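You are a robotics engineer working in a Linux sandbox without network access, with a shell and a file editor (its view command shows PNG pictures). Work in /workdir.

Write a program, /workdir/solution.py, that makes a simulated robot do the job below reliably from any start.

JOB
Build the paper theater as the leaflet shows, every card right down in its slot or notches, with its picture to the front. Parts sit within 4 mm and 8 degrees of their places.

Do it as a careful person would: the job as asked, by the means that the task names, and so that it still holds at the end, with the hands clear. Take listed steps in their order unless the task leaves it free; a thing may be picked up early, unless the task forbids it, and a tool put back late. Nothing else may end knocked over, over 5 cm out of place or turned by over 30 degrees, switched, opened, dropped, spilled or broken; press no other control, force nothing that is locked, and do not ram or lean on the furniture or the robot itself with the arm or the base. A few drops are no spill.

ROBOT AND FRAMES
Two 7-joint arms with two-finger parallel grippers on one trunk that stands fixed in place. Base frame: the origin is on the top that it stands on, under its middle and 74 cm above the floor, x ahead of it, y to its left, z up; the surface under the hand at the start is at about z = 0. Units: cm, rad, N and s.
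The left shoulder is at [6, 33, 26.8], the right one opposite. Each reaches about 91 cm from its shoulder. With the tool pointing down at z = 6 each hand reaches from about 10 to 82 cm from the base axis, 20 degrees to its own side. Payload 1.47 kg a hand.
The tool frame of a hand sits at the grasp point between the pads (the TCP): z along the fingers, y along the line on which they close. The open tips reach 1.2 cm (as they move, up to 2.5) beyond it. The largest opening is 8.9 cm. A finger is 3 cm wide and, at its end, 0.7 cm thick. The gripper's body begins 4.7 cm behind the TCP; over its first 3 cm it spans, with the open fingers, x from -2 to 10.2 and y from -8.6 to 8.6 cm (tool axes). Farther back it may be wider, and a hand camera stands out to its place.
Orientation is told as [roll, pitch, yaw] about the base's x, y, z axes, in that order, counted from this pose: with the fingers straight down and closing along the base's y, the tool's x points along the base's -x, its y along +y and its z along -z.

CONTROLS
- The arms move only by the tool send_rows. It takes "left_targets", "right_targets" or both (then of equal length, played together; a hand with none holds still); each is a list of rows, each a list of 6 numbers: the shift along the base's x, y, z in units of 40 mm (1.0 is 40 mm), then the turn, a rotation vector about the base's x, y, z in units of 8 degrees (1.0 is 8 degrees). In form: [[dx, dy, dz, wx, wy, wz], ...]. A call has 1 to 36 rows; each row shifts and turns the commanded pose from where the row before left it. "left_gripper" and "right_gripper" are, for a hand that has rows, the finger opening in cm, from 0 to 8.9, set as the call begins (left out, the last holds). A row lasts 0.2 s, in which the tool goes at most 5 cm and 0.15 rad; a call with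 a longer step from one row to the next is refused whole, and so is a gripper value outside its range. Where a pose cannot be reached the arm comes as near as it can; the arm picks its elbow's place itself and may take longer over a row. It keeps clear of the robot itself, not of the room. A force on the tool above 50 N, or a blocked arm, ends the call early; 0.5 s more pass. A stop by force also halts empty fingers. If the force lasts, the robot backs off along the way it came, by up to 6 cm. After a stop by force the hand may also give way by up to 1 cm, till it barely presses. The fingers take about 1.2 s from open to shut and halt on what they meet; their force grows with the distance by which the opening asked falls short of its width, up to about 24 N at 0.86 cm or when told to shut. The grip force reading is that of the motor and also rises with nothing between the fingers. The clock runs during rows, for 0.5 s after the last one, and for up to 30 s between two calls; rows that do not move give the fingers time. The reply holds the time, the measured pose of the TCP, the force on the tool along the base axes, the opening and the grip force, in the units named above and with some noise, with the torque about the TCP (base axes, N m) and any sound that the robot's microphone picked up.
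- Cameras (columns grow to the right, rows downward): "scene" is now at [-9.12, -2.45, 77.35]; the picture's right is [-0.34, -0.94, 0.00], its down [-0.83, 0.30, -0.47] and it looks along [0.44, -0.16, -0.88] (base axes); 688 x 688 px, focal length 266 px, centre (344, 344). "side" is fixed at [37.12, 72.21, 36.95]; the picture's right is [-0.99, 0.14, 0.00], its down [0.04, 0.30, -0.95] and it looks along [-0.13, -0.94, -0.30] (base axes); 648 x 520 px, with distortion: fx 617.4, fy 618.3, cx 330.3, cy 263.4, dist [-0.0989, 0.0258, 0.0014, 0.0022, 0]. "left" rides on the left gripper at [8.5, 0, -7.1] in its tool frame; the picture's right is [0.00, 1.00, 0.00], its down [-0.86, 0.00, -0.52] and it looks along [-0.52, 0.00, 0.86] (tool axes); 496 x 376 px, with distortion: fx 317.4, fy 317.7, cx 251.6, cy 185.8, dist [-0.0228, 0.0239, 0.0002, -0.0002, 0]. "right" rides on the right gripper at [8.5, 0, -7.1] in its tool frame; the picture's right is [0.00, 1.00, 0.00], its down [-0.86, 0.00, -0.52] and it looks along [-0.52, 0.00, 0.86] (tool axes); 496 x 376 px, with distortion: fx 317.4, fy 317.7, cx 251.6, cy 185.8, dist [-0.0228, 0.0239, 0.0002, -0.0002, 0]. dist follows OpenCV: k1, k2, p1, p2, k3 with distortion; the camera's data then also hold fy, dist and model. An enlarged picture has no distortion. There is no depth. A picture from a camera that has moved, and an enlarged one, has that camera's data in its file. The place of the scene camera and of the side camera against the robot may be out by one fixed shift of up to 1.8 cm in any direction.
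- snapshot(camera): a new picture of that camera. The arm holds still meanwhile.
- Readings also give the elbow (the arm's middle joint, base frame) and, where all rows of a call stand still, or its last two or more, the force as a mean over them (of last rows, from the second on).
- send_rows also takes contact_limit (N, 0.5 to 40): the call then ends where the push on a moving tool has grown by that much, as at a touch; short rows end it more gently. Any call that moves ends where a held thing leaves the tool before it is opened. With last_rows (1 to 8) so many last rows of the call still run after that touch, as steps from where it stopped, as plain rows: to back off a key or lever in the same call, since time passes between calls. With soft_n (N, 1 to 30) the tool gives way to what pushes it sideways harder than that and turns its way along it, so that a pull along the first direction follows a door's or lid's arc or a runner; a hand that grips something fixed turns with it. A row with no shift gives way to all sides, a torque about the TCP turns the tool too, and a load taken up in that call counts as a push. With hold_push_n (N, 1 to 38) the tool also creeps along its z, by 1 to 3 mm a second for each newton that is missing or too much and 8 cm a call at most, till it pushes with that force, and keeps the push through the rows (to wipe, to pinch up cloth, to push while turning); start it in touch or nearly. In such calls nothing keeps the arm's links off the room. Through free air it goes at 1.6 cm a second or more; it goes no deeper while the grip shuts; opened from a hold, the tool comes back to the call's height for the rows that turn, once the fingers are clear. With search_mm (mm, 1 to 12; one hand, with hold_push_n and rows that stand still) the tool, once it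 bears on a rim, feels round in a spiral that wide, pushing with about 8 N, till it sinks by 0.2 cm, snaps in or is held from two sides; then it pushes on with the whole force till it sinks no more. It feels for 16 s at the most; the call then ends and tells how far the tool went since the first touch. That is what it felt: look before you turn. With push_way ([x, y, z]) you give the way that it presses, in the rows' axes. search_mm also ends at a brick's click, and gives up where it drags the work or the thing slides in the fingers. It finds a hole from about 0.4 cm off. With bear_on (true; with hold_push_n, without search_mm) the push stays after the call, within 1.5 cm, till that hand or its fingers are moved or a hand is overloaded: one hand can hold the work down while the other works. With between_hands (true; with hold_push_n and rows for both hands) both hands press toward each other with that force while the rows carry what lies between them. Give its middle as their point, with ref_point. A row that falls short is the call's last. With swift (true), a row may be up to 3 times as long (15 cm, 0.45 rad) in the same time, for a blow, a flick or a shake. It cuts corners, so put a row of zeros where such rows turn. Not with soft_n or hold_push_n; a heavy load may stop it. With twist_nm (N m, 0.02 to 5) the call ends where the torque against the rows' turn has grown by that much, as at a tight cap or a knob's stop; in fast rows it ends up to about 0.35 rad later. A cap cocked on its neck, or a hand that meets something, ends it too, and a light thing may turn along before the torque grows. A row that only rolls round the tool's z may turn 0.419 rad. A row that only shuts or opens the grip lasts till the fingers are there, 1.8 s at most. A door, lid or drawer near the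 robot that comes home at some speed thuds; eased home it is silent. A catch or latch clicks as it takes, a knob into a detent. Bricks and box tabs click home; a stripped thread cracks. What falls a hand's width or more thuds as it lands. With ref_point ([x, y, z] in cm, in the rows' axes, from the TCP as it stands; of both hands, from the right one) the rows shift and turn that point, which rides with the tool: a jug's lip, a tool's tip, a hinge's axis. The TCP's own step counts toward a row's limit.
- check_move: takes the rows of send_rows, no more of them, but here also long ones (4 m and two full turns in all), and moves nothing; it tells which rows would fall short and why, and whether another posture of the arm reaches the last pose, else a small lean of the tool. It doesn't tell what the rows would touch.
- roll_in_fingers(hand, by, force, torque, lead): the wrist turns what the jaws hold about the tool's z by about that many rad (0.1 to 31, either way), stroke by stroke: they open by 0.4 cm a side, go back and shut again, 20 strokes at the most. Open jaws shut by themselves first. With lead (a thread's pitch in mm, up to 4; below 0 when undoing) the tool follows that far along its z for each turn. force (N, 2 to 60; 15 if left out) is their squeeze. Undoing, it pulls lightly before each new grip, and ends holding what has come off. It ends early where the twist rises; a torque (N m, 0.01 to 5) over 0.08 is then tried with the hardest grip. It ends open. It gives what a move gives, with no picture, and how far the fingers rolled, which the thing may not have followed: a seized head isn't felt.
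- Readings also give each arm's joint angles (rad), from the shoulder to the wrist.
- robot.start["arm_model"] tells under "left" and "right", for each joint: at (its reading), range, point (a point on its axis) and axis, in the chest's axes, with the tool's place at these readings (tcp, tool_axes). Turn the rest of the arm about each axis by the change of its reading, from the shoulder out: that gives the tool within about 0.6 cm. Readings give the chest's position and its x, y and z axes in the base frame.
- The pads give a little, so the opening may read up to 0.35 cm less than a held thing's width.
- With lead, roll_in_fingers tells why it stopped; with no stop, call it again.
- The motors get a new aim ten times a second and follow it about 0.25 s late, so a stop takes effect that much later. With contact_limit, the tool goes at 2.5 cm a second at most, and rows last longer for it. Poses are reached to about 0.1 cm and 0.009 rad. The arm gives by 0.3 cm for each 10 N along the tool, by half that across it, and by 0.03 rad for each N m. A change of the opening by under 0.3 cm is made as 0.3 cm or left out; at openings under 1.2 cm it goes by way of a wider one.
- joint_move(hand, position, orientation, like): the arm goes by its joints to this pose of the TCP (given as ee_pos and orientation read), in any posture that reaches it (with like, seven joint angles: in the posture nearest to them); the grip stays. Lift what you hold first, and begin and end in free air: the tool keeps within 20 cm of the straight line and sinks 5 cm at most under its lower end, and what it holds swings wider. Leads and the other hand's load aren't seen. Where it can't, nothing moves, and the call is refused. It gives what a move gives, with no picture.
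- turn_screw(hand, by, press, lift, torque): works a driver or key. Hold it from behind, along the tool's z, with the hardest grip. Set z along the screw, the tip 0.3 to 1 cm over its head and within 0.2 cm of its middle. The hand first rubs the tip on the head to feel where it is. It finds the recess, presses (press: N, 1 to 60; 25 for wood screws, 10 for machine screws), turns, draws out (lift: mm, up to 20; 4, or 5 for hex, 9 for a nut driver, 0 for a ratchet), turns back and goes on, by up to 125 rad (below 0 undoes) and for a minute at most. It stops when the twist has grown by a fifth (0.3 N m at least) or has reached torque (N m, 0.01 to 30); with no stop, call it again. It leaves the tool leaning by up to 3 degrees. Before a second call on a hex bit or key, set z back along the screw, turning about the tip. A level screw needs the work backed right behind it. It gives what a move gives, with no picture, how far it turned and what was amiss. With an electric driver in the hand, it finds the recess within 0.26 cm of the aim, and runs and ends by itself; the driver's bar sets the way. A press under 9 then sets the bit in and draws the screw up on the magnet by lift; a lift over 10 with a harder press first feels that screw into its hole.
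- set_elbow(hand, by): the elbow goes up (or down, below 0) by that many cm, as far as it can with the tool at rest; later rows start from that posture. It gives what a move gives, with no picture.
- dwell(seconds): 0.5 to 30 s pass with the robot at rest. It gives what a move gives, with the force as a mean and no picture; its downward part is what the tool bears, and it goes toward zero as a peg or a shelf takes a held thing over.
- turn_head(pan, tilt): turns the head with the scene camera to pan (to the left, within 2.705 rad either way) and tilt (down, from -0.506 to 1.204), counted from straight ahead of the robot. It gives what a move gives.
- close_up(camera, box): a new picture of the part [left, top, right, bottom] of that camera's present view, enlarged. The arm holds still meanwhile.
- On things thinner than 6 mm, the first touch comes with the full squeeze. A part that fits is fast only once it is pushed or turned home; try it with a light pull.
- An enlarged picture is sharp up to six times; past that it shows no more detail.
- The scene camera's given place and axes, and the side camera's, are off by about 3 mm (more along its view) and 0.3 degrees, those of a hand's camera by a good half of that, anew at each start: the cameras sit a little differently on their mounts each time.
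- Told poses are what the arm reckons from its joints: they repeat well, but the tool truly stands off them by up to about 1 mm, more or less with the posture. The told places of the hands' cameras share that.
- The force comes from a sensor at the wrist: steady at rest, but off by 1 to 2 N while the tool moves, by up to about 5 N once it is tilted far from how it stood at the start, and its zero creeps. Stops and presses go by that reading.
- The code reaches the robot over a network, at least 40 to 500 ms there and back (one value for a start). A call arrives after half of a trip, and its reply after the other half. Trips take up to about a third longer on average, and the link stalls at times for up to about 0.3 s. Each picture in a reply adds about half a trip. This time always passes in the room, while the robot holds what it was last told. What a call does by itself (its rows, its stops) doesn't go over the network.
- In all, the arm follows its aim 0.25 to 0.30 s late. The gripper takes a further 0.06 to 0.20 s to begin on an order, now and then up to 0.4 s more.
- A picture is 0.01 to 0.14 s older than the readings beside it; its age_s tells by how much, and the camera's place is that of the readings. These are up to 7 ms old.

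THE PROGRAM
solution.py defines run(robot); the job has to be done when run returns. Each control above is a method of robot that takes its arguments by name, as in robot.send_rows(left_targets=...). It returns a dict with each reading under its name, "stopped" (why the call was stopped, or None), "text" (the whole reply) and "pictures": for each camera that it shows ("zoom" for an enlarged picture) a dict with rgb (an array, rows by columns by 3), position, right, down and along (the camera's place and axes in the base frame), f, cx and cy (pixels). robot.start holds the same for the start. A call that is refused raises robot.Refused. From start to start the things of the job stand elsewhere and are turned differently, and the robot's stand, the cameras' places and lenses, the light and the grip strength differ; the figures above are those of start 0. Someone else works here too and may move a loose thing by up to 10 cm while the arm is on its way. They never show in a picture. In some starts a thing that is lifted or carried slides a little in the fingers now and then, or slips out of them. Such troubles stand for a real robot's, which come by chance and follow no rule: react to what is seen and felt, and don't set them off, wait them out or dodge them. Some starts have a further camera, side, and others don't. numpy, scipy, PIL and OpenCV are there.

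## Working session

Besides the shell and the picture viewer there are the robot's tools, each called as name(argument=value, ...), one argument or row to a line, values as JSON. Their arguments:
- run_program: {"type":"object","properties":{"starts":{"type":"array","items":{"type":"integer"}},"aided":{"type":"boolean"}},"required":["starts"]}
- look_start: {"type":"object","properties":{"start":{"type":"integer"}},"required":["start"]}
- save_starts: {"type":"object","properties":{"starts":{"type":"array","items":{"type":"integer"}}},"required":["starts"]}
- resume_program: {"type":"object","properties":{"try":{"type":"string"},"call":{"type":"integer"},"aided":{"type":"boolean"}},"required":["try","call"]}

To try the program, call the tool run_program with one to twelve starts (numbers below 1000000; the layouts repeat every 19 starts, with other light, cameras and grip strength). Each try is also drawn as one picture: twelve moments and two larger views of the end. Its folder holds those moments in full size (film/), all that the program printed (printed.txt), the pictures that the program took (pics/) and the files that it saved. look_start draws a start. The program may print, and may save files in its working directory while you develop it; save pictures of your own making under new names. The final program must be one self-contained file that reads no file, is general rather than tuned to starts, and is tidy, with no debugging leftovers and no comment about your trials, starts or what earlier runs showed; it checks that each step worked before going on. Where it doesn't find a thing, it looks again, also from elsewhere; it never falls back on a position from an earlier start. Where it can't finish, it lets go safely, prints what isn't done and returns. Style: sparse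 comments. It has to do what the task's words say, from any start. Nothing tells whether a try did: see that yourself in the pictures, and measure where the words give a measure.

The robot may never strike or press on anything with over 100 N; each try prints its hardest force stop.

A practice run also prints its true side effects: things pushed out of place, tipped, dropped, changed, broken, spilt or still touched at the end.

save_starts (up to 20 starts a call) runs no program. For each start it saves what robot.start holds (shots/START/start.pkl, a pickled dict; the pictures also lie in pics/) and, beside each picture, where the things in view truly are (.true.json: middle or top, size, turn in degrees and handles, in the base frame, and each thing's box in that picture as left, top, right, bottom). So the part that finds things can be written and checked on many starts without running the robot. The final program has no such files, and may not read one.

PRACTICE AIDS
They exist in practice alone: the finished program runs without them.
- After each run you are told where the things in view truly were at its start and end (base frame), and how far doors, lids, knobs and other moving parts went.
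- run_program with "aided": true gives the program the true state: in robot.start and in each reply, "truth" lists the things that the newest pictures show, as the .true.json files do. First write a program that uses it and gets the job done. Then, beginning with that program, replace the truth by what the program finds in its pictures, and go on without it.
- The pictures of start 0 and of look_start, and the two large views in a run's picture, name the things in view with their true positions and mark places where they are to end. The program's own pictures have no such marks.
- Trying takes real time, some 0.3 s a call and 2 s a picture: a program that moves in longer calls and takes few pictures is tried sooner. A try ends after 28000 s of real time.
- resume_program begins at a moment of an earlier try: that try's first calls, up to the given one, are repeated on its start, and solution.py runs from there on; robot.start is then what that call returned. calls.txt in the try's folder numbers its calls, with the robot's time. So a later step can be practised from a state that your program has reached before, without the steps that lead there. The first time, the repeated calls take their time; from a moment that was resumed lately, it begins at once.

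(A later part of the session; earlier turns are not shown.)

```bash
cd /workdir; cat src/c_vision.py src/d_rig.py
```

```text
# ---------------------------------------------------------------- pictures

WOOD = np.array([2.5, -1.5, -0.25], np.float32)
DARK = np.full(3, -0.4, np.float32)
MOUTH = 0.195
CARD_PLANE = turn(x=np.pi / 2)


class View:
    """A picture, its camera, and the parts of it that known things hide."""

    def __init__(self, picture):
        self.rgb = picture["rgb"].astype(np.float32)
        self.pose = np.eye(4)
        self.pose[:3] = np.column_stack([picture[key] for key in ("right", "down", "along", "position")])
        self.focal = np.array([picture["f"], picture.get("fy", picture["f"])])
        self.centre = np.array([picture["cx"], picture["cy"]]) - 0.5
        self.lens = picture.get("dist", np.zeros(5))
        self.clear = np.pad(np.ones(np.subtract(self.rgb.shape[:2], 4), np.uint8), 2)

    def project(self, points):
        local = apply(inverse(self.pose), points)
        flat = np.clip(local[..., :2] / np.maximum(local[..., 2:], 0.1), -4, 4)
        k1, k2, p1, p2, _ = self.lens
        square = (flat ** 2).sum(-1, keepdims=True)
        bent = flat * (1 + k1 * square + k2 * square ** 2 + 2 * (flat @ (p2, p1))[..., None]) + square * (p2, p1)
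        return bent * self.focal + self.centre

    def sample(self, points):
        """The colours at a grid of points, and which of them are in plain sight."""
        pixels = self.project(points).astype(np.float32)
        return (cv2.remap(self.rgb, pixels, None, cv2.INTER_LINEAR),
                cv2.remap(self.clear, pixels, None, cv2.INTER_NEAREST) > 0)

    def eye(self, pose):
        """The camera's place in another frame."""
        return apply(inverse(pose), self.pose[:3, 3])

    def pixel(self, pose):
        return norm(self.eye(pose)) / self.focal[0]

    def behind(self, solids):
        """This view without the parts that convex solids hide."""
        view = copy.copy(self)
        view.clear = self.clear.copy()
        if len(solids):
            for pixels in np.clip(self.project(np.array(solids)), -3000, 3000).astype(np.int32):
                hull = cv2.convexHull(pixels)
                cv2.fillConvexPoly(view.clear, hull, 0)
                cv2.polylines(view.clear, [hull], True, 0, 4)
        return view


def finger_solids(tool, opening):
    return [apply(tool, corners(box)) for box in hand_boxes(opening)[:14]]


def card_solids(card, pose, floor=0.0, lean=0.02):
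    """Convex pieces that cover a card above a height, with room for a slight lean."""
    solids = np.array([corners((a, b, -1, 1, max(low, floor), high)) for a, b, low, high in card.strips if high > floor])
    solids[..., 1] *= HALF_THICK + lean * solids[..., 2]
    return list(apply(pose, solids))


def tint_share(view, card, pose):
    """How much of a card's face shows the card's main hue, and how much of the face is in sight."""
    colours, clear = view.sample(apply(pose, card.inside[card.inside[:, 2] > 0.3 * card.height])[None])
    hue, saturation, _ = cv2.cvtColor(colours / 255, cv2.COLOR_RGB2HSV)[0].T
    alike = (np.abs(wrap(np.radians(hue - card.hue))) < deg(22)) & (saturation > 0.15)
    return (alike & clear[0]).sum() / (clear.sum() + 1), clear.mean()


Edges = namedtuple("Edges", "points normals")
Fit = namedtuple("Fit", "pose quality count")


def flat_edges(loops, z, step, margin=0.0):
    points, normals = outline_samples(loops, step, margin)
    return Edges(np.insert(points, 2, z, axis=1), np.insert(normals, 2, 0, axis=1))


def joined(parts):
    return Edges(*(np.vstack(column) for column in zip(*parts)))


def chosen(edges, which):
    return Edges(edges.points[which], edges.normals[which])


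def facing(edges, eye):
    """How squarely the side faces at these edges are turned to the eye."""
    sight = eye - edges.points
    return (sight * edges.normals).sum(1) / norm(sight)


def board_edges(board, eye):
    """A board's outline and its slots' rims; the normals point away from the wood."""
    a, b = board.half_size
    outline = flat_edges([[(-a, -b), (a, -b), (a, b), (-a, b)]], board.top, 0.6, 0.8)
    side_shows = facing(outline, eye)
    outline.points[side_shows > 0.3, 2] = 0
    outline = chosen(outline, (side_shows < 0.03) | (side_shows > 0.3))
    rims = [[(u - half + 0.07, v - MOUTH), (u - half + 0.07, v + MOUTH),
             (u + half - 0.07, v + MOUTH), (u + half - 0.07, v - MOUTH)] for u, v, half in board.slots]
    return joined([outline, flat_edges(rims, board.top, 0.7, 0.15)])


def card_edges(card, eye):
    """A card's outline in its own plane: that of the near face, and of the far one where it shows."""
    edges = flat_edges(card.loops, math.copysign(HALF_THICK, eye[2]), 0.08 * math.sqrt(card.half_width + card.height), 0.06)
    far = chosen(edges, facing(edges, eye) > 0.35)
    return joined([edges, Edges(far.points * (1, 1, -1), far.normals)])


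def top_edges(card):
    """Both rims of a card's upper cut edge, in the card's own frame."""
    points, normals = outline_samples(card.loops[:1], 0.2, 0.06)
    points = points[(normals[:, 1] > 0.5) & (points[:, 1] > 0.5 * card.height)]
    return joined([Edges(upright(points, side * HALF_THICK), np.tile((0.0, side, 0), (len(points), 1))) for side in (-1, 1)])


def finger_edges():
    """A finger's outline from outside: x across it, y from its tip toward the wrist."""
    pad = flat_edges([[(-1.6, 0), (1.6, 0), (1.6, 4), (-1.6, 4)]], 0, 0.15, 0.35)
    link = flat_edges([[(-1.4, 4.3), (1.4, 4.3), (1.4, 6.8), (-1.4, 6.8)]], 0.5, 0.3)
    return joined([chosen(pad, pad.normals[:, 1] < 0.5), chosen(link, np.abs(link.normals[:, 0]) > 0.5)])


def edge_strength(view, pose, edges, offsets, inside, blur=1.0):
    """How sharply the colour changes at offsets along the normals; inside is the colour that must fall."""
    points = apply(pose, edges.points[:, None] + offsets[:, None] * edges.normals[:, None])
    along = (np.cross(edges.normals, (0, 0, 0.08)) @ pose[:3, :3].T)[:, None]
    colours, clear = view.sample(points)
    colours = (colours + view.sample(points + along)[0] + view.sample(points - along)[0]) / 3
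    pixel = view.pixel(pose) / (offsets[1] - offsets[0])
    width = max(0.7 * pixel, blur)
    slope = gaussian_filter1d(colours, width, axis=1, order=1, mode="nearest") * math.hypot(width, pixel)
    level = (colours[clear].mean() if clear.any() else 0) + 30
    return (norm(slope) if inside is None else -slope @ inside) / (0.06 * level) * clear, clear


def levers(edges, eye):
    """How far each edge seems to move along its normal for small shifts and turns of its frame."""
    sight = eye - edges.points
    normals = edges.normals.copy()
    normals[:, 2] = -(normals * sight).sum(1) / sight[:, 2]
    return np.hstack([normals, np.cross(edges.points, normals)])


def vote(view, pose, edges, inside, reach, swing):
    """The pose, within a reach and a swing in the edges' plane, at which most of them show."""
    lever = levers(edges, view.eye(pose))[:, [0, 1, 5]]
    arm = np.abs(lever[:, 2]).max()
    grain = max(reach, swing * arm / 1.5) / 12
    count = math.ceil((1.5 * reach + swing * arm) / (grain / 2)) + 2
    strength, clear = edge_strength(view, pose, edges, np.arange(-count, count + 1) * grain / 2, inside, 1.5)
    strength = maximum_filter1d(np.tanh(strength / 2.5), 3, axis=1)
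    strength = np.where(clear, strength, strength[clear].mean() if clear.any() else 0)
    spans = [np.linspace(-span, span, 1 + 2 * math.ceil(span * scale / grain))
             for span, scale in ((reach, 1), (reach, 1), (swing, arm))]
    moves = np.stack(np.meshgrid(*spans), -1).reshape(-1, 3)
    places = np.rint(moves @ lever.T / (grain / 2)).astype(int) + count
    scores = strength[np.arange(len(lever)), places].sum(1) - norm(moves * (1, 1, arm)) / reach
    return pose @ planar(*moves[scores.argmax()])


def nearest_edges(view, pose, edges, inside, reach):
    """The edges in sight, how far off their places they show, and which of them show at all."""
    offsets = np.linspace(-1.25 * reach, 1.25 * reach, 41)
    strength, clear = edge_strength(view, pose, edges, offsets, inside)
    seen = clear.all(1)
    strength = strength[seen]
    peaks = (strength[:, 1:-1] > strength[:, :-2]) & (strength[:, 1:-1] >= strength[:, 2:])
    best = (peaks * strength[:, 1:-1] * short_of((offsets[1:-1] / (1.3 * reach)) ** 2, 1)).argmax(1)
    rows = np.arange(len(best))
    before, at, after = (strength[rows, best + k] for k in range(3))
    between = np.clip(0.5 * (before - after) / np.minimum(before - 2 * at + after, -1e-6), -0.5, 0.5)
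    off = offsets[best + 1] + between * (offsets[1] - offsets[0])
    return chosen(edges, seen), off, peaks[rows, best] & (at > 0.45) & (np.abs(off) < reach)


def robust_solve(lever, off, scale, prior, so_far):
    """Least squares in which outliers count for little and the whole move is pulled toward zero."""
    move = np.zeros(lever.shape[1])
    pull = 1 / np.square(prior)
    for _ in range(6):
        weights = 1 / (scale ** 2 + (off - lever @ move) ** 2)
        move = np.linalg.solve((lever.T * weights) @ lever + np.diag(pull), lever.T @ (weights * off) - pull * so_far)
    return move


def refine(view, pose, edges, inside, prior):
    """Fits edges closely; the quality is the share of those in sight that show at their places."""
    slack = 0.1 + 0.5 * view.pixel(pose)
    total = np.zeros(6)
    for reach in (2.2 * slack, 1.6 * slack, 1.4 * slack):
        seen, off, shows = nearest_edges(view, pose, edges, inside, reach)
        lever = levers(seen, view.eye(pose))
        move = robust_solve(lever[shows], off[shows], 0.4 * reach, prior, total)
        total += move
        pose = pose @ nudge(move)
    good = shows & (np.abs(off - lever @ move) < slack)
    across = np.abs(seen.normals[:, 0]) > 0.7
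    return Fit(pose, min((good[part].sum() + 2) / (part.sum() + 2) for part in (across, ~across)), good.sum())


def fit_board(view, board, pose, cards, reach):
    """Fits a board near a pose; cards are (card, pose on the board) for those that stand on it."""
    def without_cards(at):
        return view.behind([solid for card, local in cards
                            for solid in card_solids(card, at @ local, board.top - local[2, 3])])

    while reach > 0.3:
        pose = vote(without_cards(pose), pose, board_edges(board, view.eye(pose)), WOOD, reach, reach / 14)
        reach /= 4
    height = 0.001 * view.eye(pose)[2] if view.eye(pose)[2] < 60 else 0.5
    fit = refine(without_cards(pose), pose, board_edges(board, view.eye(pose)), WOOD, (0.1, 0.1, height, 1e-4, 1e-4, 0.01))
    return fit._replace(pose=planar(*fit.pose[:2, 3], yaw_of(fit.pose)))


def fit_card(view, card, pose, reach, swing, depth=0.3, lean=1e-4):
    """Fits a card's outline, mainly within the plane in which it is expected."""
    middle = shift(y=card.height / 2)
    plane = pose @ CARD_PLANE
    edges = card_edges(card, view.eye(plane))
    about_middle = edges._replace(points=edges.points - middle[:3, 3])
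    while reach > 0.2:
        plane = vote(view, plane @ middle, about_middle, None, reach, swing) @ inverse(middle)
        reach, swing = reach / 3.5, swing / 3.5
    fit = refine(view, plane, edges, None, (0.3, 0.3, depth, lean, 1e-4, 0.05))
    return fit._replace(pose=fit.pose @ inverse(CARD_PLANE))


def camera_fix(views, board, pose):
    """From views of a bare board all round: the camera's error on its mount, the board's pose, the scatter."""
    fix, total = np.eye(4), np.zeros(12)
    prior = np.repeat([0.25, 0.003, 1, 1e-4], 3)
    prior[8], prior[11] = 1e-3, 0.1
    for reach in (0.9, 0.5, 0.3, 0.2, 0.2):
        rows, offs, seen_count = [], [], 0
        for told in views:
            view = copy.copy(told)
            view.pose = told.pose @ fix
            seen, off, shows = nearest_edges(view, pose, board_edges(board, view.eye(pose)), WOOD, reach)
            lever = levers(seen, view.eye(pose))[shows]
            to_camera = inverse(view.pose) @ pose
            normals = lever[:, :3] @ to_camera[:3, :3].T
            rows.append(np.hstack([-normals, -np.cross(apply(to_camera, seen.points[shows]), normals), lever]))
            offs.append(off[shows])
            seen_count += len(off)
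        rows, offs = np.vstack(rows), np.concatenate(offs)
        move = robust_solve(rows, offs, 0.4 * reach, prior, total)
        total += move
        fix, pose = fix @ nudge(move[:6]), pose @ nudge(move[6:])
    good = np.abs(offs - rows @ move) < 0.12
    return fix, Fit(planar(*pose[:2, 3], yaw_of(pose)), good.sum() / (seen_count + 1), good.sum())


def board_guesses(view, board, middle, span, count):
    """Poses round a middle at which a patch of wood of a board's size shows."""
    cell, half = 0.5, 30
    x, y = (centre + np.arange(-extent, extent + cell, cell) for centre, extent in zip(middle, np.add(span, half * cell)))
    colours, clear = view.sample(np.stack(np.broadcast_arrays(x[None], y[:, None], board.top), -1))
    red, blue = colours[..., 0], colours[..., 2]
    wood = (np.clip(((red - blue) / (red + blue + 5) - 0.14) / 0.06, -1, 1) * clear).astype(np.float32)
    grid = np.stack(np.meshgrid(*[np.arange(-half, half + 1) * cell] * 2), -1)
    yaws = np.radians(np.arange(0, 180, 5))
    scores = []
    for yaw in yaws:
        out = (np.abs(grid @ turn(z=yaw)[:2, :2]) - board.half_size).max(-1)
        template = 0.3 * (out < 0) + 0.7 * ((out < 0) & (out > -2)) - 1.0 * ((out > 0) & (out < 2))
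        scores.append(cv2.matchTemplate(wood, (template / np.abs(template).sum()).astype(np.float32), cv2.TM_CCORR))
    scores = np.array(scores)
    for _ in range(count):
        k, row, column = np.unravel_index(scores.argmax(), scores.shape)
        if scores[k, row, column] < 0.2:
            return
        yield planar(x[column + half], y[row + half], yaws[k])
        scores[np.abs(wrap(2 * (yaws - yaws[k]))) < 1.2, max(row - 12, 0):row + 13, max(column - 12, 0):column + 13] = -1


# ---------------------------------------------------------------- the robot's controls

ROW_UNIT = np.repeat([4, deg(8)], 3)
ROW_GRAIN = np.repeat([0.01, 0.002], 3)


class Rig:
    """The robot's controls and readings in terms of poses."""

    def __init__(self, robot):
        self.robot = robot
        self.state = dict(robot.start)
        self.aim = {hand: self.tool(hand) for hand in HANDS}
        self.head = None

    def call(self, control, **arguments):
        try:
            reply = getattr(self.robot, control)(**arguments)
        except self.robot.Refused as refusal:
            raise Trouble(f"{control} was refused: {refusal}") from refusal
        self.state.update(reply)
        return reply

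    def tool(self, hand):
        pose = shift(*self.state[f"{hand}_ee_pos"])
        pose[:3, :3] = Rotation.from_euler("xyz", self.state[f"{hand}_orientation"]).as_matrix()
        return pose @ TOOL_DOWN

    def joints(self, hand):
        return np.array(self.state[f"{hand}_joint angles"])

    def opening(self, hand):
        return self.state[f"{hand}_opening"]

    def rows(self, hand, rows, opening=None, limit=None):
        """Sends rows; tells whether all of them were played."""
        for first in range(0, len(rows), 36):
            arguments = {f"{hand}_targets": np.asarray(rows[first:first + 36], float).tolist()}
            if opening is not None:
                arguments[f"{hand}_gripper"] = opening
            if limit is not None:
                arguments["contact_limit"] = limit
            if self.call("send_rows", **arguments)["stopped"]:
                return False
        return True

    def settle(self, hand, aim):
        """Notes where the arm now aims, which its readings show only roughly; tells whether it is there."""
        off = inverse(aim) @ self.tool(hand)
        there = norm(off[:3, 3]) < 0.6 and norm(rotvec(off)) < 0.04
        self.aim[hand] = aim if there else self.tool(hand)
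        return there

    def line(self, hand, poses, pace=2.5, limit=None, rest=0):
        """Goes straight from pose to pose, so many cm a row; tells whether it got through without a touch."""
        rows, passed = [], [self.aim[hand]]
        for end in poses:
            start = passed[-1]
            way, twist = end[:3, 3] - start[:3, 3], rotvec(end @ inverse(start))
            count = max(1, math.ceil(norm(way) / pace), math.ceil(norm(twist) / min(0.12, 0.06 * pace)))
            path = np.round(np.linspace(0, np.r_[way, twist], count + 1) / ROW_GRAIN) * ROW_GRAIN
            rows.extend(np.diff(path, axis=0) / ROW_UNIT)
            passed += [shift(*start[:3, 3]) @ nudge(move) @ shift(*-start[:3, 3]) @ start for move in path[1:]]
        if not self.rows(hand, rows + [np.zeros(6)] * rest, limit=limit):
            place = self.tool(hand)[:3, 3]
            nearest = min(passed, key=lambda pose: norm(pose[:3, 3] - place))
            self.settle(hand, shift(z=place[2] - nearest[2, 3]) @ nearest)
            return False
        if not self.settle(hand, passed[-1]):
            raise OutOfReach(f"the {hand} arm fell short")
        return True

    def rise(self, hand, by, pace=2.5):
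        """Lifts the tool as far as it will go."""
        with contextlib.suppress(OutOfReach):
            self.line(hand, [shift(z=by) @ self.aim[hand]], pace)

    def fingers(self, hand, opening):
        self.rows(hand, [np.zeros(6)] * 3, opening)

    def swing(self, hand, pose, posture):
        """Goes by the joints; tells whether it got there unhindered."""
        angles = Rotation.from_matrix((pose @ TOOL_DOWN)[:3, :3]).as_euler("xyz")
        reply = self.call("joint_move", hand=hand, position=pose[:3, 3].tolist(), orientation=angles.tolist(),
                          like=posture.tolist())
        return self.settle(hand, pose) and not reply["stopped"]

    def snapshot(self, camera):
        return View(self.call("snapshot", camera=camera)["pictures"][camera])

    def face_the_table(self):
        self.call("turn_head", pan=0.0, tilt=1.0)
        self.head = self.snapshot("scene")

    def close_up(self, points):
        """An enlarged scene picture that takes in some points."""
        pixels = self.head.project(points)
        size = np.array(self.head.rgb.shape[1::-1])
        half = np.clip(np.ptp(pixels, axis=0).max() / 2, size.min() / 12, size.min() / 2)
        middle = np.clip((pixels.min(0) + pixels.max(0)) / 2, half, size - half)
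        box = np.round(np.r_[middle - half, middle + half]).astype(int).tolist()
        return View(self.call("close_up", camera="scene", box=box)["pictures"]["zoom"])
```

```bash
cd /workdir; cat src/e_job.py; cat dev/wrap.py dev/mk.py dev/rl.py dev/brief.sh dev/ed.py
```

```text
# ---------------------------------------------------------------- the job

WIDE_OPEN = 8.8
SEATED = 0.3
SHOW_AT = (38, 0, 42)
TABLE = ((30, -5), (24, 58))
SLOT_TRIES = [(0, 0), (0, 0.13), (0, -0.13), (0.25, 0.06), (-0.25, -0.06), (0, 0.26), (0, -0.26)]
NOTCH_TRIES = [(0, 0), (0.25, 0), (-0.25, 0), (0, 0.25), (0, -0.25)]


class Builder:
    def __init__(self, robot):
        self.rig = Rig(robot)
        self.base, self.holders, self.cards = make_kit()
        self.planner = Planner(robot.start, self.base, self.cards)
        self.mount_error = {hand: np.eye(4) for hand in HANDS}
        self.head_error = {hand: np.zeros(3) for hand in HANDS}
        self.shows = {}
        self.plan, self.hand, self.card, self.hold = None, None, None, None

    # ------------------------------------------------------------ getting about

    def load(self, hand):
        """Points of the card that a hand carries, in its tool frame."""
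        if self.card is not None and hand == self.hand:
            return apply(self.hold, self.card.points[::5])
        return None

    def clear_upward(self, hand):
        """Lifts a hand, and what it holds, above the cards."""
        lowest = self.planner.gaps(hand, self.rig.joints(hand)[None], self.load(hand))[2][0]
        if lowest < CRUISE - 2:
            self.rig.rise(hand, CRUISE - lowest)

    def swing(self, hand, posture, halvings=2):
        """Goes by the joints; a refused move is halved, and in the end gone in a straight line."""
        pose = self.planner.arms[hand].tool_poses(posture[None])[0]
        try:
            return self.rig.swing(hand, pose, posture)
        except Trouble:
            if not halvings:
                return self.rig.line(hand, [pose])
            return all(self.swing(hand, q, halvings - 1) for q in ((self.rig.joints(hand) + posture) / 2, posture))

    def travel(self, hand, posture):
        if np.abs(self.rig.joints(hand) - posture).max() < 0.03:
            return
        self.clear_upward(hand)
        for q in self.planner.route(hand, self.rig.joints(hand), posture, self.load(hand)):
            if not self.swing(hand, q):
                raise OutOfReach(f"the {hand} arm was stopped on its way")

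    def park(self, *hands):
        for hand in hands:
            if np.abs(self.rig.joints(hand) - PARKED).max() > 0.3:
                self.travel(hand, PARKED)

    def go(self, hand, station):
        self.park(other_hand(hand))
        self.travel(hand, station.posture)

    def descend(self, hand, pose, plumb=0.4):
        """Goes down to a pose in what should be free air; the last stretch is plumb, which settles the arm."""
        for _ in range(2):
            if self.rig.line(hand, [shift(z=plumb) @ pose, pose], 0.5, 5, rest=1):
                return
            self.rig.rise(hand, 0.5)
        raise Trouble("the hand met something on its way down")

    # ------------------------------------------------------------ finding the boards

    def cards_on(self, board):
        return [(card, card.berth.local) for card in self.cards if card.berth and card.berth.board is board]

    def own_view(self, hand):
        """A hand camera's picture, without what the fingers and their card hide."""
        view, tool = self.rig.snapshot(hand), self.rig.tool(hand)
        view.pose = view.pose @ self.mount_error[hand]
        solids = finger_solids(tool, self.rig.opening(hand))
        if self.load(hand) is not None:
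            solids += card_solids(self.card, tool @ self.hold, lean=0)
        return view.behind(solids)

    def head_view(self, points, hand):
        """An enlarged picture from the head, placed as a hand's readings have it."""
        view = self.rig.close_up(points - self.head_error[hand])
        view.pose = shift(*self.head_error[hand]) @ view.pose
        return view

    def search(self, view, board):
        """Looks for a board in a picture: anywhere at first, later round its last place."""
        last, cards = board.pose, self.cards_on(board)
        fits = []
        for guess in board_guesses(view, board, *(TABLE if last is None else (last[:2, 3], (13, 13))), 3):
            for pose in (guess, guess @ turn(z=np.pi)):
                if last is not None and abs(wrap(yaw_of(pose) - yaw_of(last))) > 1.2:
                    continue
                fit = fit_board(view, board, pose, cards, 2)
                if fit.quality > 0.65 and fit.count > 70 and (last is not None or self.is_known_by_its_cards(view, fit, cards)):
                    fits.append(fit)
        if fits:
            board.pose, board.just_found = max(fits, key=lambda fit: fit.quality + fit.count / 500).pose, True
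        return bool(fits)

    @staticmethod
    def is_known_by_its_cards(view, fit, cards):
        if not cards:
            return fit.quality > 0.8
        card, local = max(cards, key=lambda item: item[0].height)
        share, in_sight = tint_share(view, card, fit.pose @ local)
        return share > 0.45 and in_sight > 0.7

    def lookouts(self, near):
        """Pictures of the table, from the head and then from the hands."""
        for x, y in near:
            yield self.head_view(corners((x - 24, x + 24, y - 30, y + 30, 0, 2)), HANDS[0])
        for x, y in near:
            for hand in sorted(HANDS, key=lambda hand: -y * self.planner.arms[hand].side):
                poses = [shift(x, y, 36) @ turn(z=yaw) @ shift(-12) @ TOOL_DOWN for yaw in np.radians([0, 60, -60, 180])]
                try:
                    self.go(hand, self.planner.best_station(hand, poses))
                except Trouble:
                    continue
                if self.load(hand) is None:
                    self.rig.fingers(hand, WIDE_OPEN)
                yield self.own_view(hand)

    def find(self, *boards):
        self.park(*HANDS)
        near = [board.pose[:2, 3] for board in boards if board.pose is not None]
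        missing = list(boards)
        for view in self.lookouts(near or [(30, -5), (30, 25), (28, -38)]):
            missing = [board for board in missing if not self.search(view, board)]
            if not missing:
                return
        raise Trouble(f"the {missing[0].name} was not found")

    def look(self, hand, board):
        """Takes a board's pose anew from the hand above it."""
        view, last = self.own_view(hand), board.pose
        for reach in (0, 1.5):
            fit = fit_board(view, board, last, self.cards_on(board), reach)
            if fit.quality > (0.7 if board.just_found or not reach else 0.85) and fit.count > 10:
                board.pose, board.just_found = fit.pose, False
                return
        raise Moved(board)

    # ------------------------------------------------------------ the cameras' errors

    def calibrate_mount(self, hand):
        """Turns the hand above the bare base, which shows how its camera truly sits."""
        base = self.base
        x, y = base.pose[:2, 3]
        poses = [shift(max(x, 20), y, 22) @ turn(z=yaw) @ TOOL_DOWN for yaw in np.radians([0, 90, 180, 270])]
        posture = self.planner.best_station(hand, poses).posture
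        self.park(other_hand(hand))
        self.rig.fingers(hand, WIDE_OPEN)
        views = []
        for roll in (-2.3, -0.77, 0.77, 2.3):
            self.travel(hand, np.r_[posture[:6], roll])
            self.rig.rows(hand, [np.zeros(6)])
            views.append(self.own_view(hand))
        for view in views[::-1]:
            fits = [fit_board(view, base, base.pose @ turn(z=yaw), [], 3) for yaw in (0, np.pi)]
            error, fit = camera_fix(views, base, max(fits, key=lambda fit: fit.quality).pose)
            if fit.quality > 0.8:
                self.mount_error[hand], base.pose = self.mount_error[hand] @ error, fit.pose
                return
        raise Moved(base)

    def calibrate_head(self, hand):
        """Shows a bare finger to the head camera, which tells how far off that camera's place is."""
        sight = self.rig.head.pose[:3, 3] - SHOW_AT
        facing_head = shift(*SHOW_AT) @ turn(y=math.atan2(sight[2], -sight[0]))
        self.shows[hand] = [self.planner.station(hand, facing_head @ turn(z=yaw) @ TOOL_DOWN)
                            for yaw in (np.pi / 2, -np.pi / 2)]
        self.go(hand, min(self.shows[hand], key=lambda station: station.cost))
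        self.rig.fingers(hand, 0.3)
        tool = self.rig.tool(hand)
        view = self.rig.close_up(apply(tool, corners((-5, 5, 0, 0, -7, 6))))
        side = math.copysign(1, view.eye(tool)[1])
        told = tool @ shift(0, 0.87 * side, TIP) @ turn(x=-np.pi / 2) @ turn(y=0 if side > 0 else np.pi)
        seen, edges = told, finger_edges()
        for reach in (2.6, 0.6):
            seen = vote(view, seen, edges, DARK, reach, 0.005)
        fit = refine(view, seen, edges, DARK, (1, 1, 0.01, 1e-4, 1e-4, 0.003))
        if fit.quality < 0.6:
            raise Trouble("the head camera does not make out the finger")
        self.head_error[hand] = told[:3, 3] - fit.pose[:3, 3]

    # ------------------------------------------------------------ one card

    def check_grip(self):
        if self.rig.opening(self.hand) < 0.12:
            self.card = None
            raise Trouble("the card is not in the fingers")

    def pick(self, card, plan):
        hand, board = plan.hand, card.berth.board
        self.rig.fingers(hand, pick_opening(card))
        self.go(hand, plan.pick)
        self.look(hand, board)
        fingers_in = card.height - apply(inverse(plan.hold), corners(hand_boxes(0)[0]))[:, 2].min()
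        self.descend(hand, pick_pose(card, plan.release) @ shift(z=fingers_in + 1) @ inverse(plan.hold))
        self.look(hand, board)
        self.descend(hand, pick_pose(card, plan.release) @ inverse(plan.hold), fingers_in + 0.6)
        self.rig.fingers(hand, 0)
        if not 0.12 < self.rig.opening(hand) < 0.55:
            self.rig.fingers(hand, pick_opening(card))
            raise Trouble("the fingers did not close on the card")
        self.hand, self.card, self.hold = hand, card, plan.hold
        self.rig.rise(hand, card.berth.depth + 0.7, 0.4)
        self.check_grip()
        card.berth, card.stuck = None, False
        self.clear_upward(hand)
        self.check_grip()

    def show(self, toward):
        """Holds the card up to the head camera to see how it sits in the fingers."""
        hand, card = self.hand, self.card
        now = self.rig.joints(hand)
        self.go(hand, min(self.shows[hand], key=lambda show: 99 if show.posture is None else
                          show.cost + norm(show.posture - now) + norm(show.posture - toward)))
        self.rig.rows(hand, [np.zeros(6)])
        self.check_grip()
        tool = self.rig.tool(hand)
        around = corners((-card.half_width - 3, card.half_width + 3, 0, 0, -3.5, card.height + 2))
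        view = self.head_view(apply(tool @ self.hold, around), hand).behind(finger_solids(tool, 0.3))
        fit = None
        for guess, reach, swing in [(np.eye(4), 0.7, 0.08)] + [(shift(z=down) @ turn(y=angle), 1.6, 0.2)
                                                              for down in (0, 1.2) for angle in (0, 0.3, -0.3)]:
            option = fit_card(view, card, tool @ guess @ self.hold, reach, swing, depth=1)
            fit = option if fit is None or option.quality > fit.quality else fit
            if fit.quality > 0.93:
                break
        if fit.quality < 0.7:
            raise Trouble("the head camera does not make out the card in the fingers")
        eye, hold = view.eye(tool), inverse(tool) @ fit.pose
        along_sight = -hold[1, 3] * eye / eye[1]
        self.head_error[hand] += tool[:3, :3] @ along_sight
        self.hold = shift(*along_sight) @ hold

    def tool_for(self, pose):
        return pose @ inverse(self.hold)

    def height_above(self, pose):
        """How far the held card is above a pose."""
        return (inverse(pose) @ self.rig.tool(self.hand) @ self.hold)[2, 3]

    def slant(self, berth):
        """How a card leans as it enters: a long foot goes in by one corner, and the slot guides the rest."""
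        if not berth.is_slot or self.card.half_foot < 5:
            return np.eye(4)
        corner = math.copysign(self.card.half_foot, apply(inverse(self.hold), (1, 0, 0))[0])
        return shift(corner) @ turn(y=0.4 / corner) @ shift(-corner)

    def feed_in(self, berth, goal, early):
        """Pushes the card to a goal; where it lands on a rim, lifts it and tries a little aside."""
        hand, slant, rim = self.hand, self.slant(berth), berth.depth - early
        for aside in SLOT_TRIES if berth.is_slot else NOTCH_TRIES:
            def at(height, lean=np.eye(4)):
                return self.tool_for(goal @ shift(*aside, height) @ lean)

            if slant[2, 3]:
                self.rig.line(hand, [at(rim + 0.6, slant), at(rim - 0.55, slant)], 0.12, 3.5)
                if self.height_above(goal @ slant) < rim - 0.3:
                    self.rig.line(hand, [at(max(rim - 1, 0)), at(0 if early else -0.3)], 0.12, 8)
            else:
                self.rig.line(hand, [at(rim + 0.6), at(0 if early else -0.3)], 0.12, 8)
            self.check_grip()
            above = self.height_above(goal)
            if above < min(0.7, rim - 0.3):
                return above
            self.rig.rise(hand, max(rim + 0.9 + slant[2, 3] - above, 0.5), 0.5)
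            if above > rim + slant[2, 3] + 0.45:
                raise Trouble("the card has slid in the fingers")
        raise Trouble("the card does not go in")

    def place(self, berth, release):
        hand, card = self.hand, self.card
        station = self.planner.place_station(card, hand, self.hold, berth.pose @ release)
        if station.cost > TOO_COSTLY:
            raise OutOfReach("the hand does not reach the card's place")
        self.go(hand, station)
        self.rig.rows(hand, [np.zeros(6)])
        self.check_grip()
        self.look(hand, berth.board)
        early = release[2, 3]
        self.descend(hand, self.tool_for(berth.pose @ release @ shift(z=berth.depth - early + 1.2) @ self.slant(berth)))
        self.look(hand, berth.board)
        above = early + self.feed_in(berth, berth.pose @ release, early)
        self.rig.fingers(hand, RELEASE_OPENING)
        pushed_squarely = abs(inverse(self.hold)[0, 3]) < 5
        card.berth, card.home, self.card = berth, berth in card.seats and abs(above) < 0.15 and pushed_squarely, None
        self.rig.rise(hand, 3, 0.6)
        self.clear_upward(hand)

    def press_home(self, card):
        """Presses on a card's top with shut fingertips, and feels whether it is right down."""
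        hand, hold, station = self.planner.press_plan(card, {hand: self.rig.joints(hand) for hand in HANDS})
        self.rig.fingers(hand, 0)
        self.go(hand, station)
        self.look(hand, self.base)
        touching = card.berth.pose @ inverse(hold)
        self.descend(hand, shift(z=card.berth.depth + 0.6) @ touching)
        for force in (4, 10):
            self.rig.line(hand, [shift(z=-0.6) @ touching], 0.12, force)
            above = self.rig.tool(hand)[2, 3] - touching[2, 3]
            if above < 0.2:
                break
        self.rig.rise(hand, 2, 0.6)
        self.clear_upward(hand)
        if abs(above) > SEATED:
            card.stuck = True
            raise Trouble("the card is not right down in its place")
        card.home = True
        return above

    def transfer(self, card, failed):
        """Brings a card home from wherever it has got to."""
        try:
            if card.berth is card.packed or card.stuck:
                self.plan = self.planner.plan(card, failed)
                self.pick(card, self.plan)
            if self.card is card:
                self.show(self.plan.place.posture)
                self.place(self.plan.seat, self.plan.release)
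        except OutOfReach:
            failed.append(self.plan)
            if self.card is card:
                self.place(card.packed, np.eye(4))
            raise
        if card.berth is None:
            raise Trouble("the card has dropped")
        if not card.home:
            self.press_home(card)

    # ------------------------------------------------------------ the whole

    def persist(self, step, *arguments):
        """Tries a step until it works."""
        for _ in range(7):
            try:
                return step(*arguments)
            except Moved as moved:
                self.find(moved.board)
            except Trouble:
                pass
        return step(*arguments)

    def prepare(self):
        self.park(*HANDS)
        self.rig.face_the_table()
        self.find(self.base, *self.holders)
        for hand in HANDS:
            self.persist(self.calibrate_mount, hand)
            self.persist(self.calibrate_head, hand)

    def build(self):
        self.prepare()
        for card in self.cards:
            self.persist(self.transfer, card, [])
        self.park(*HANDS)


def run(robot):
    Builder(robot).build()


# ======== development wrapper (not part of the final program)
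import pickle, traceback, time, base64
np.set_printoptions(precision=3, suppress=True, linewidth=220)
DEV = dict(cards=None, resume=None, extra=None)
class Proxy:
    def __init__(s, robot):
        s._r = robot; s.start = robot.start; s.Refused = robot.Refused; s.log = []; s.t = 0; s.truth = {}; s.n = 0; s.npic = 0
    def __getattr__(s, name):
        def f(**k):
            s.n += 1
            try: r = getattr(s._r, name)(**k)
            except s.Refused as e:
                print('   REFUSED #%d' % s.n, name, k.get('hand'), np.round(k.get('like', 0), 2), e); s.log.append((s.n, name, k, {'refused': str(e)})); raise
            s.t = r.get('t', s.t)
            s.npic += len(r.get('pictures') or {})
            slim = {a: b for a, b in r.items() if a != 'pictures'}
            slim['pictures'] = {c: {a: b for a, b in p.items() if a != 'rgb'} for c, p in (r.get('pictures') or {}).items()}
            s.log.append((s.n, name, k, slim))
            if r.get('stopped') and 'as much as was asked' not in r['stopped']: print('   STOP #%d' % s.n, name, r['stopped'][:200])
            for key in r:
                if 'sound' in key or 'hear' in key: print('   SOUND #%d' % s.n, key, r[key])
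            return r
        return f
def boards(b): return dict(base=b.base, sky=b.holders[0], arch=b.holders[1])
def fp(p): return '(%.2f %.2f %.2f°)' % (p[0, 3], p[1, 3], math.degrees(yaw_of(p)))
def wrap_method(cls, name, after):
    orig = getattr(cls, name)
    def f(self, *a, **k):
        try: r = orig(self, *a, **k)
        except Exception as e:
            if not hasattr(e, 'told'): e.told = 1; print('   ! #%d %s: %s %s' % (PX.n, name, type(e).__name__, e))
            raise
        if after: after(self, r, *a, **k)
        return r
    setattr(cls, name, f)
_fit_board, _fit_card, _camera_fix = fit_board, fit_card, camera_fix
LAST = {}; FITS = []
def fit_board(view, board, pose, cards, reach):
    r = _fit_board(view, board, pose, cards, reach); LAST['b'] = (r, inverse(pose) @ r.pose, reach)
    FITS.append(('board', PX.npic, [k for k, b in boards(BD).items() if b is board][0], view.pose, pose, [(c.name, l) for c, l in cards], reach, tuple(r), np.packbits(view.clear))); return r
def fit_card(view, card, pose, *a, **k):
    r = _fit_card(view, card, pose, *a, **k); LAST['c'] = r
    FITS.append(('card', PX.npic, card.name, view.pose, pose, a, k, tuple(r), np.packbits(view.clear))); return r
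def camera_fix(*a):
    r = _camera_fix(*a); print('  camera_fix', r[0][:3, 3], rotvec(r[0]) * 1000, fp(r[1].pose), 'q%.2f n%d' % r[1][1:]); return r
def _look(self, r, hand, board, *a, **k):
    f, d, reach = LAST['b']; print('  #%d look %s q%.2f n%d reach %g d%s' % (PX.n, fp(board.pose), f.quality, f.count, reach, fp(d)))
def _show(self, r, *a):
    d = inverse(LAST['hold']) @ self.hold; print('  #%d show q%.2f d' % (PX.n, LAST['c'].quality), d[[0, 2], 3], '%.2f°' % math.degrees(rotvec(d)[1]), 'head', self.head_error[self.hand])
def _plan(self, p, card, *a):
    LAST['hold'] = p.hold; t = inverse(p.hold)
    print('== %s #%d t%.0f %s cost %.1f lean %.0f u %.1f' % (card.name, PX.n, PX.t, p.hand, p.cost, math.degrees(math.atan2(-t[0, 2], -t[2, 2])), t[0, 3]))
    STATES[PX.n] = snapshot_state(BD)
STATES = {}
def snapshot_state(b):
    return pickle.dumps(dict(boards={k: v.pose for k, v in boards(b).items()}, cards=[('base' if c.berth in c.seats else 'holder', c.berth.local if c.berth else None) for c in b.cards], mount=b.mount_error, head=b.head_error,
        shows={h: [tuple(s) for s in v] for h, v in b.shows.items()}, headview={k: (v if k not in ('rgb', 'clear') else None) for k, v in b.rig.head.__dict__.items()}))
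def restore_state(b, blob):
    d = pickle.loads(base64.b64decode(blob))
    for k, v in d['boards'].items(): boards(b)[k].pose = v
    for c, (bo, pl) in zip(b.cards, d['cards']): c.berth, c.home = (min(c.seats, key=lambda s: np.abs(s.local - pl).sum()) if bo == 'base' else c.packed), bo == 'base'
    b.mount_error, b.head_error = d['mount'], d['head']; b.shows = {h: [Station(*s) for s in v] for h, v in d['shows'].items()}
    b.rig.head = View(PX.start['pictures']['scene']); b.rig.head.__dict__.update({k: v for k, v in d['headview'].items() if v is not None})
_line = Rig.line
def line(self, hand, poses, pace=2.5, limit=None, rest=0):
    r = _line(self, hand, poses, pace, limit, rest)
    if pace < 0.3 or not r:
        hold = BD.hold if BD.card is not None else np.eye(4)
        e = inverse(poses[-1] @ hold) @ self.tool(hand) @ hold
        print('    #%d line %s z%.2f err' % (PX.n, 'ok  ' if r else 'STOP', (self.tool(hand) @ hold)[2, 3]), np.round(e[:3, 3], 2), np.round(rotvec(e) * 1000), 'F', self.state[hand + '_ft_force'], self.opening(hand), limit)
    return r
Rig.line = line
_swing = Rig.swing
def swing(self, hand, pose, posture):
    r = _swing(self, hand, pose, posture); d = self.joints(hand) - posture
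    if np.abs(d).max() > 0.4: print('    #%d swing posture off' % PX.n, d)
    return r
Rig.swing = swing
wrap_method(Builder, 'look', _look); wrap_method(Builder, 'show', _show); wrap_method(Planner, 'plan', _plan)
wrap_method(Builder, 'search', lambda s, r, v, b: r and print('  #%d found' % PX.n, b.name, fp(b.pose)))
wrap_method(Builder, 'calibrate_head', lambda s, r, h: print('  head', h, s.head_error[h]))
for _n in ('transfer', 'calibrate_mount', 'find'): wrap_method(Builder, _n, None)
wrap_method(Builder, 'feed_in', lambda s, r, *a: print('  fed %.2f' % r))
wrap_method(Builder, 'press_home', lambda s, r, *a: print('  pressed %.2f' % r))
wrap_method(Planner, 'press_plan', lambda s, r, *a: print('  press with', r[0], 'yaw %.0f cost %.1f' % (math.degrees(yaw_of(inverse(r[1]) @ TOOL_DOWN)), r[2].cost)))
def report(truth):
    b = [t for t in truth if t['name'] == 'theater base']
    if not b: return print('NO BASE IN TRUTH')
    pose = planar(*b[0]['centre'][:2], deg(b[0]['yaw'])); out = []; bad = 0
    mine = BD.base.pose
    if mine is not None and abs(wrap(yaw_of(mine) - yaw_of(pose))) < deg(0.7) and norm((mine - pose)[:2, 3]) < 0.15: pose = planar(*b[0]['centre'][:2], yaw_of(mine))
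    for c in BD.cards:
        want = apply(c.seats[0].local, (0, 0, c.height / 2)); key = 'notched rail' if 'rail' in c.name else c.name
        ts = [t for t in truth if t['name'].startswith(key)]
        if not ts: out.append(c.name + ' ?'); continue
        t = min(ts, key=lambda t: norm(apply(inverse(pose), t['centre']) - want)); e = apply(inverse(pose), t['centre']) - want
        a = math.degrees(wrap(deg(t['yaw']) - yaw_of(pose @ c.seats[0].local))); a = (a + 90) % 180 - 90 if 'rail' in c.name else a
        ok = norm(e) < 0.4 and abs(a) < 8 and t['tilt'] < 8; bad += not ok
        out.append('%s%s %.2f %.2f %.2f y%.0f t%d' % ('' if ok else 'BAD ', c.name.split()[0], *e, a, t['tilt']))
    print('TRUTH bad=%d:' % bad, ' | '.join(out))
_init = Builder.__init__
def init(self, robot):
    global BD
    _init(self, robot); BD = self
    if DEV['resume']:
        restore_state(self, DEV['resume']); self.prepare = lambda: None
Builder.__init__ = init
_transfer = Builder.transfer
def transfer(self, card, failed):
    if card.home or (DEV['cards'] is not None and self.cards.index(card) not in DEV['cards']): return
    r = _transfer(self, card, failed)
    if DEV['extra']: DEV['extra'](self, card)
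    return r
Builder.transfer = transfer
_run = run
def run(robot):
    global PX
    PX = Proxy(robot)
    if DEV['resume'] and 'arm_model' not in robot.start: PX.start = {**pickle.loads(base64.b64decode(DEV['start'])), **{k: v for k, v in robot.start.items() if k != 'pictures'}}
    if DEV['resume']: PX.start = dict(PX.start); PX.start['pictures'] = {'scene': dict(rgb=np.zeros((688, 688, 3), np.uint8), right=[1,0,0], down=[0,1,0], along=[0,0,1], position=[0,0,0], f=1, cx=1, cy=1)}
    t0 = time.process_time()
    try: _run(PX)
    except Trouble as e: print('GAVE UP', e)
    except Exception: traceback.print_exc(file=__import__('sys').stdout)
    finally:
        try:
            BD.head_view(apply(BD.base.pose, corners((-12, 12, -10, 10, 0, 17))), 'left')
            if 'truth' in BD.rig.state: report(BD.rig.state['truth'])
        except Exception: traceback.print_exc(file=__import__('sys').stdout)
        print(('.' + ' ' * 200 + '\n') * 14)
        print('END t%.0f calls %d pics %d cpu %.0f' % (PX.t, PX.n, PX.npic, time.process_time() - t0))
        pickle.dump(dict(log=PX.log, states=STATES, fits=FITS, start={k: v for k, v in PX.start.items() if k != 'pictures'}), open('log.pkl', 'wb'))
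#!/usr/bin/env python3
# mk.py [final] [cards=0,1] [resume=run:call] [extra=file]
import sys,glob,pickle,base64
code=''.join(open(f).read() for f in sorted(glob.glob('/workdir/src/*.py')))
a=dict(x.split('=') if '=' in x else (x,1) for x in sys.argv[1:])
if 'final' not in a:
    code+=open('/workdir/dev/wrap.py').read()
    if 'cards' in a: code+="DEV['cards']=[%s]\n"%a['cards']
    if 'resume' in a:
        run,call=a['resume'].split(':'); d=pickle.load(open(glob.glob(f'/workdir/runs/{run}*/log.pkl')[0],'rb'))
        code+="DEV['resume']=%r\nDEV['start']=%r\n"%(base64.b64encode(d['states'][int(call)]),base64.b64encode(pickle.dumps({k:d['start'][k] for k in ('arm_model',)})))
    if 'extra' in a: code+=open(a['extra']).read()
compile(code,'solution.py','exec'); open('/workdir/solution.py','w').write(code); print(len(code.splitlines()),'lines')
import sys,glob,pickle,cv2,numpy as np
sys.path.insert(0,'/workdir/dev')
from layouts import *
from mont import mont
np.set_printoptions(precision=3,suppress=True,linewidth=220)
class Run:
    def __init__(s,run):
        s.dir=glob.glob(f'/workdir/runs/{run}*')[0]; d=pickle.load(open(s.dir+'/log.pkl','rb')); s.__dict__.update(d)
        files=sorted(f for f in glob.glob(s.dir+'/pics/*.png') if not f.split('/')[-1].startswith('000_'))
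        s.pics={}; s.call={}; i=0; s.reading={}; last=s.start
        for n,name,k,r in s.log:
            if 'left_ee_pos' in r: last=r
            for c,p in r.get('pictures',{}).items():
                i+=1; s.pics[i]=dict(p,file=files[i-1],cam=c,n=n); s.reading[i]=last
    def pic(s,i):
        p=s.pics[i]; return dict(p,rgb=cv2.imread(p['file'])[:,:,::-1].copy())
    def at(s,n): return [i for i,p in s.pics.items() if p['n']==n][0]
    def fitview(s,S,f):
        v=S.View(s.pic(f[1])); v.pose=f[3]; v.clear=np.unpackbits(f[-1])[:v.clear.size].reshape(v.clear.shape); return v
#!/bin/bash
# brief.sh run : the printed log without plain looks and tracebacks
grep -v -E '^\s+(File|return|try:|self\.|r = |~|\^|Builder|above|raise|if not|like)|look .*reach 0|^Traceback|^$' /workdir/runs/$1*/printed.txt | cut -c1-${2:-170}
def sub(path, old, new, n=1):
    path='/workdir/src/'+path if not path.startswith('/') else path
    s=open(path).read(); assert s.count(old)==n,(path,old,s.count(old)); open(path,'w').write(s.replace(old,new))
def between(path, a, b, new):
    path='/workdir/src/'+path if not path.startswith('/') else path
    s=open(path).read(); i=s.index(a); j=s.index(b,i+1) if b else len(s); open(path,'w').write(s[:i]+new+s[j:])
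```

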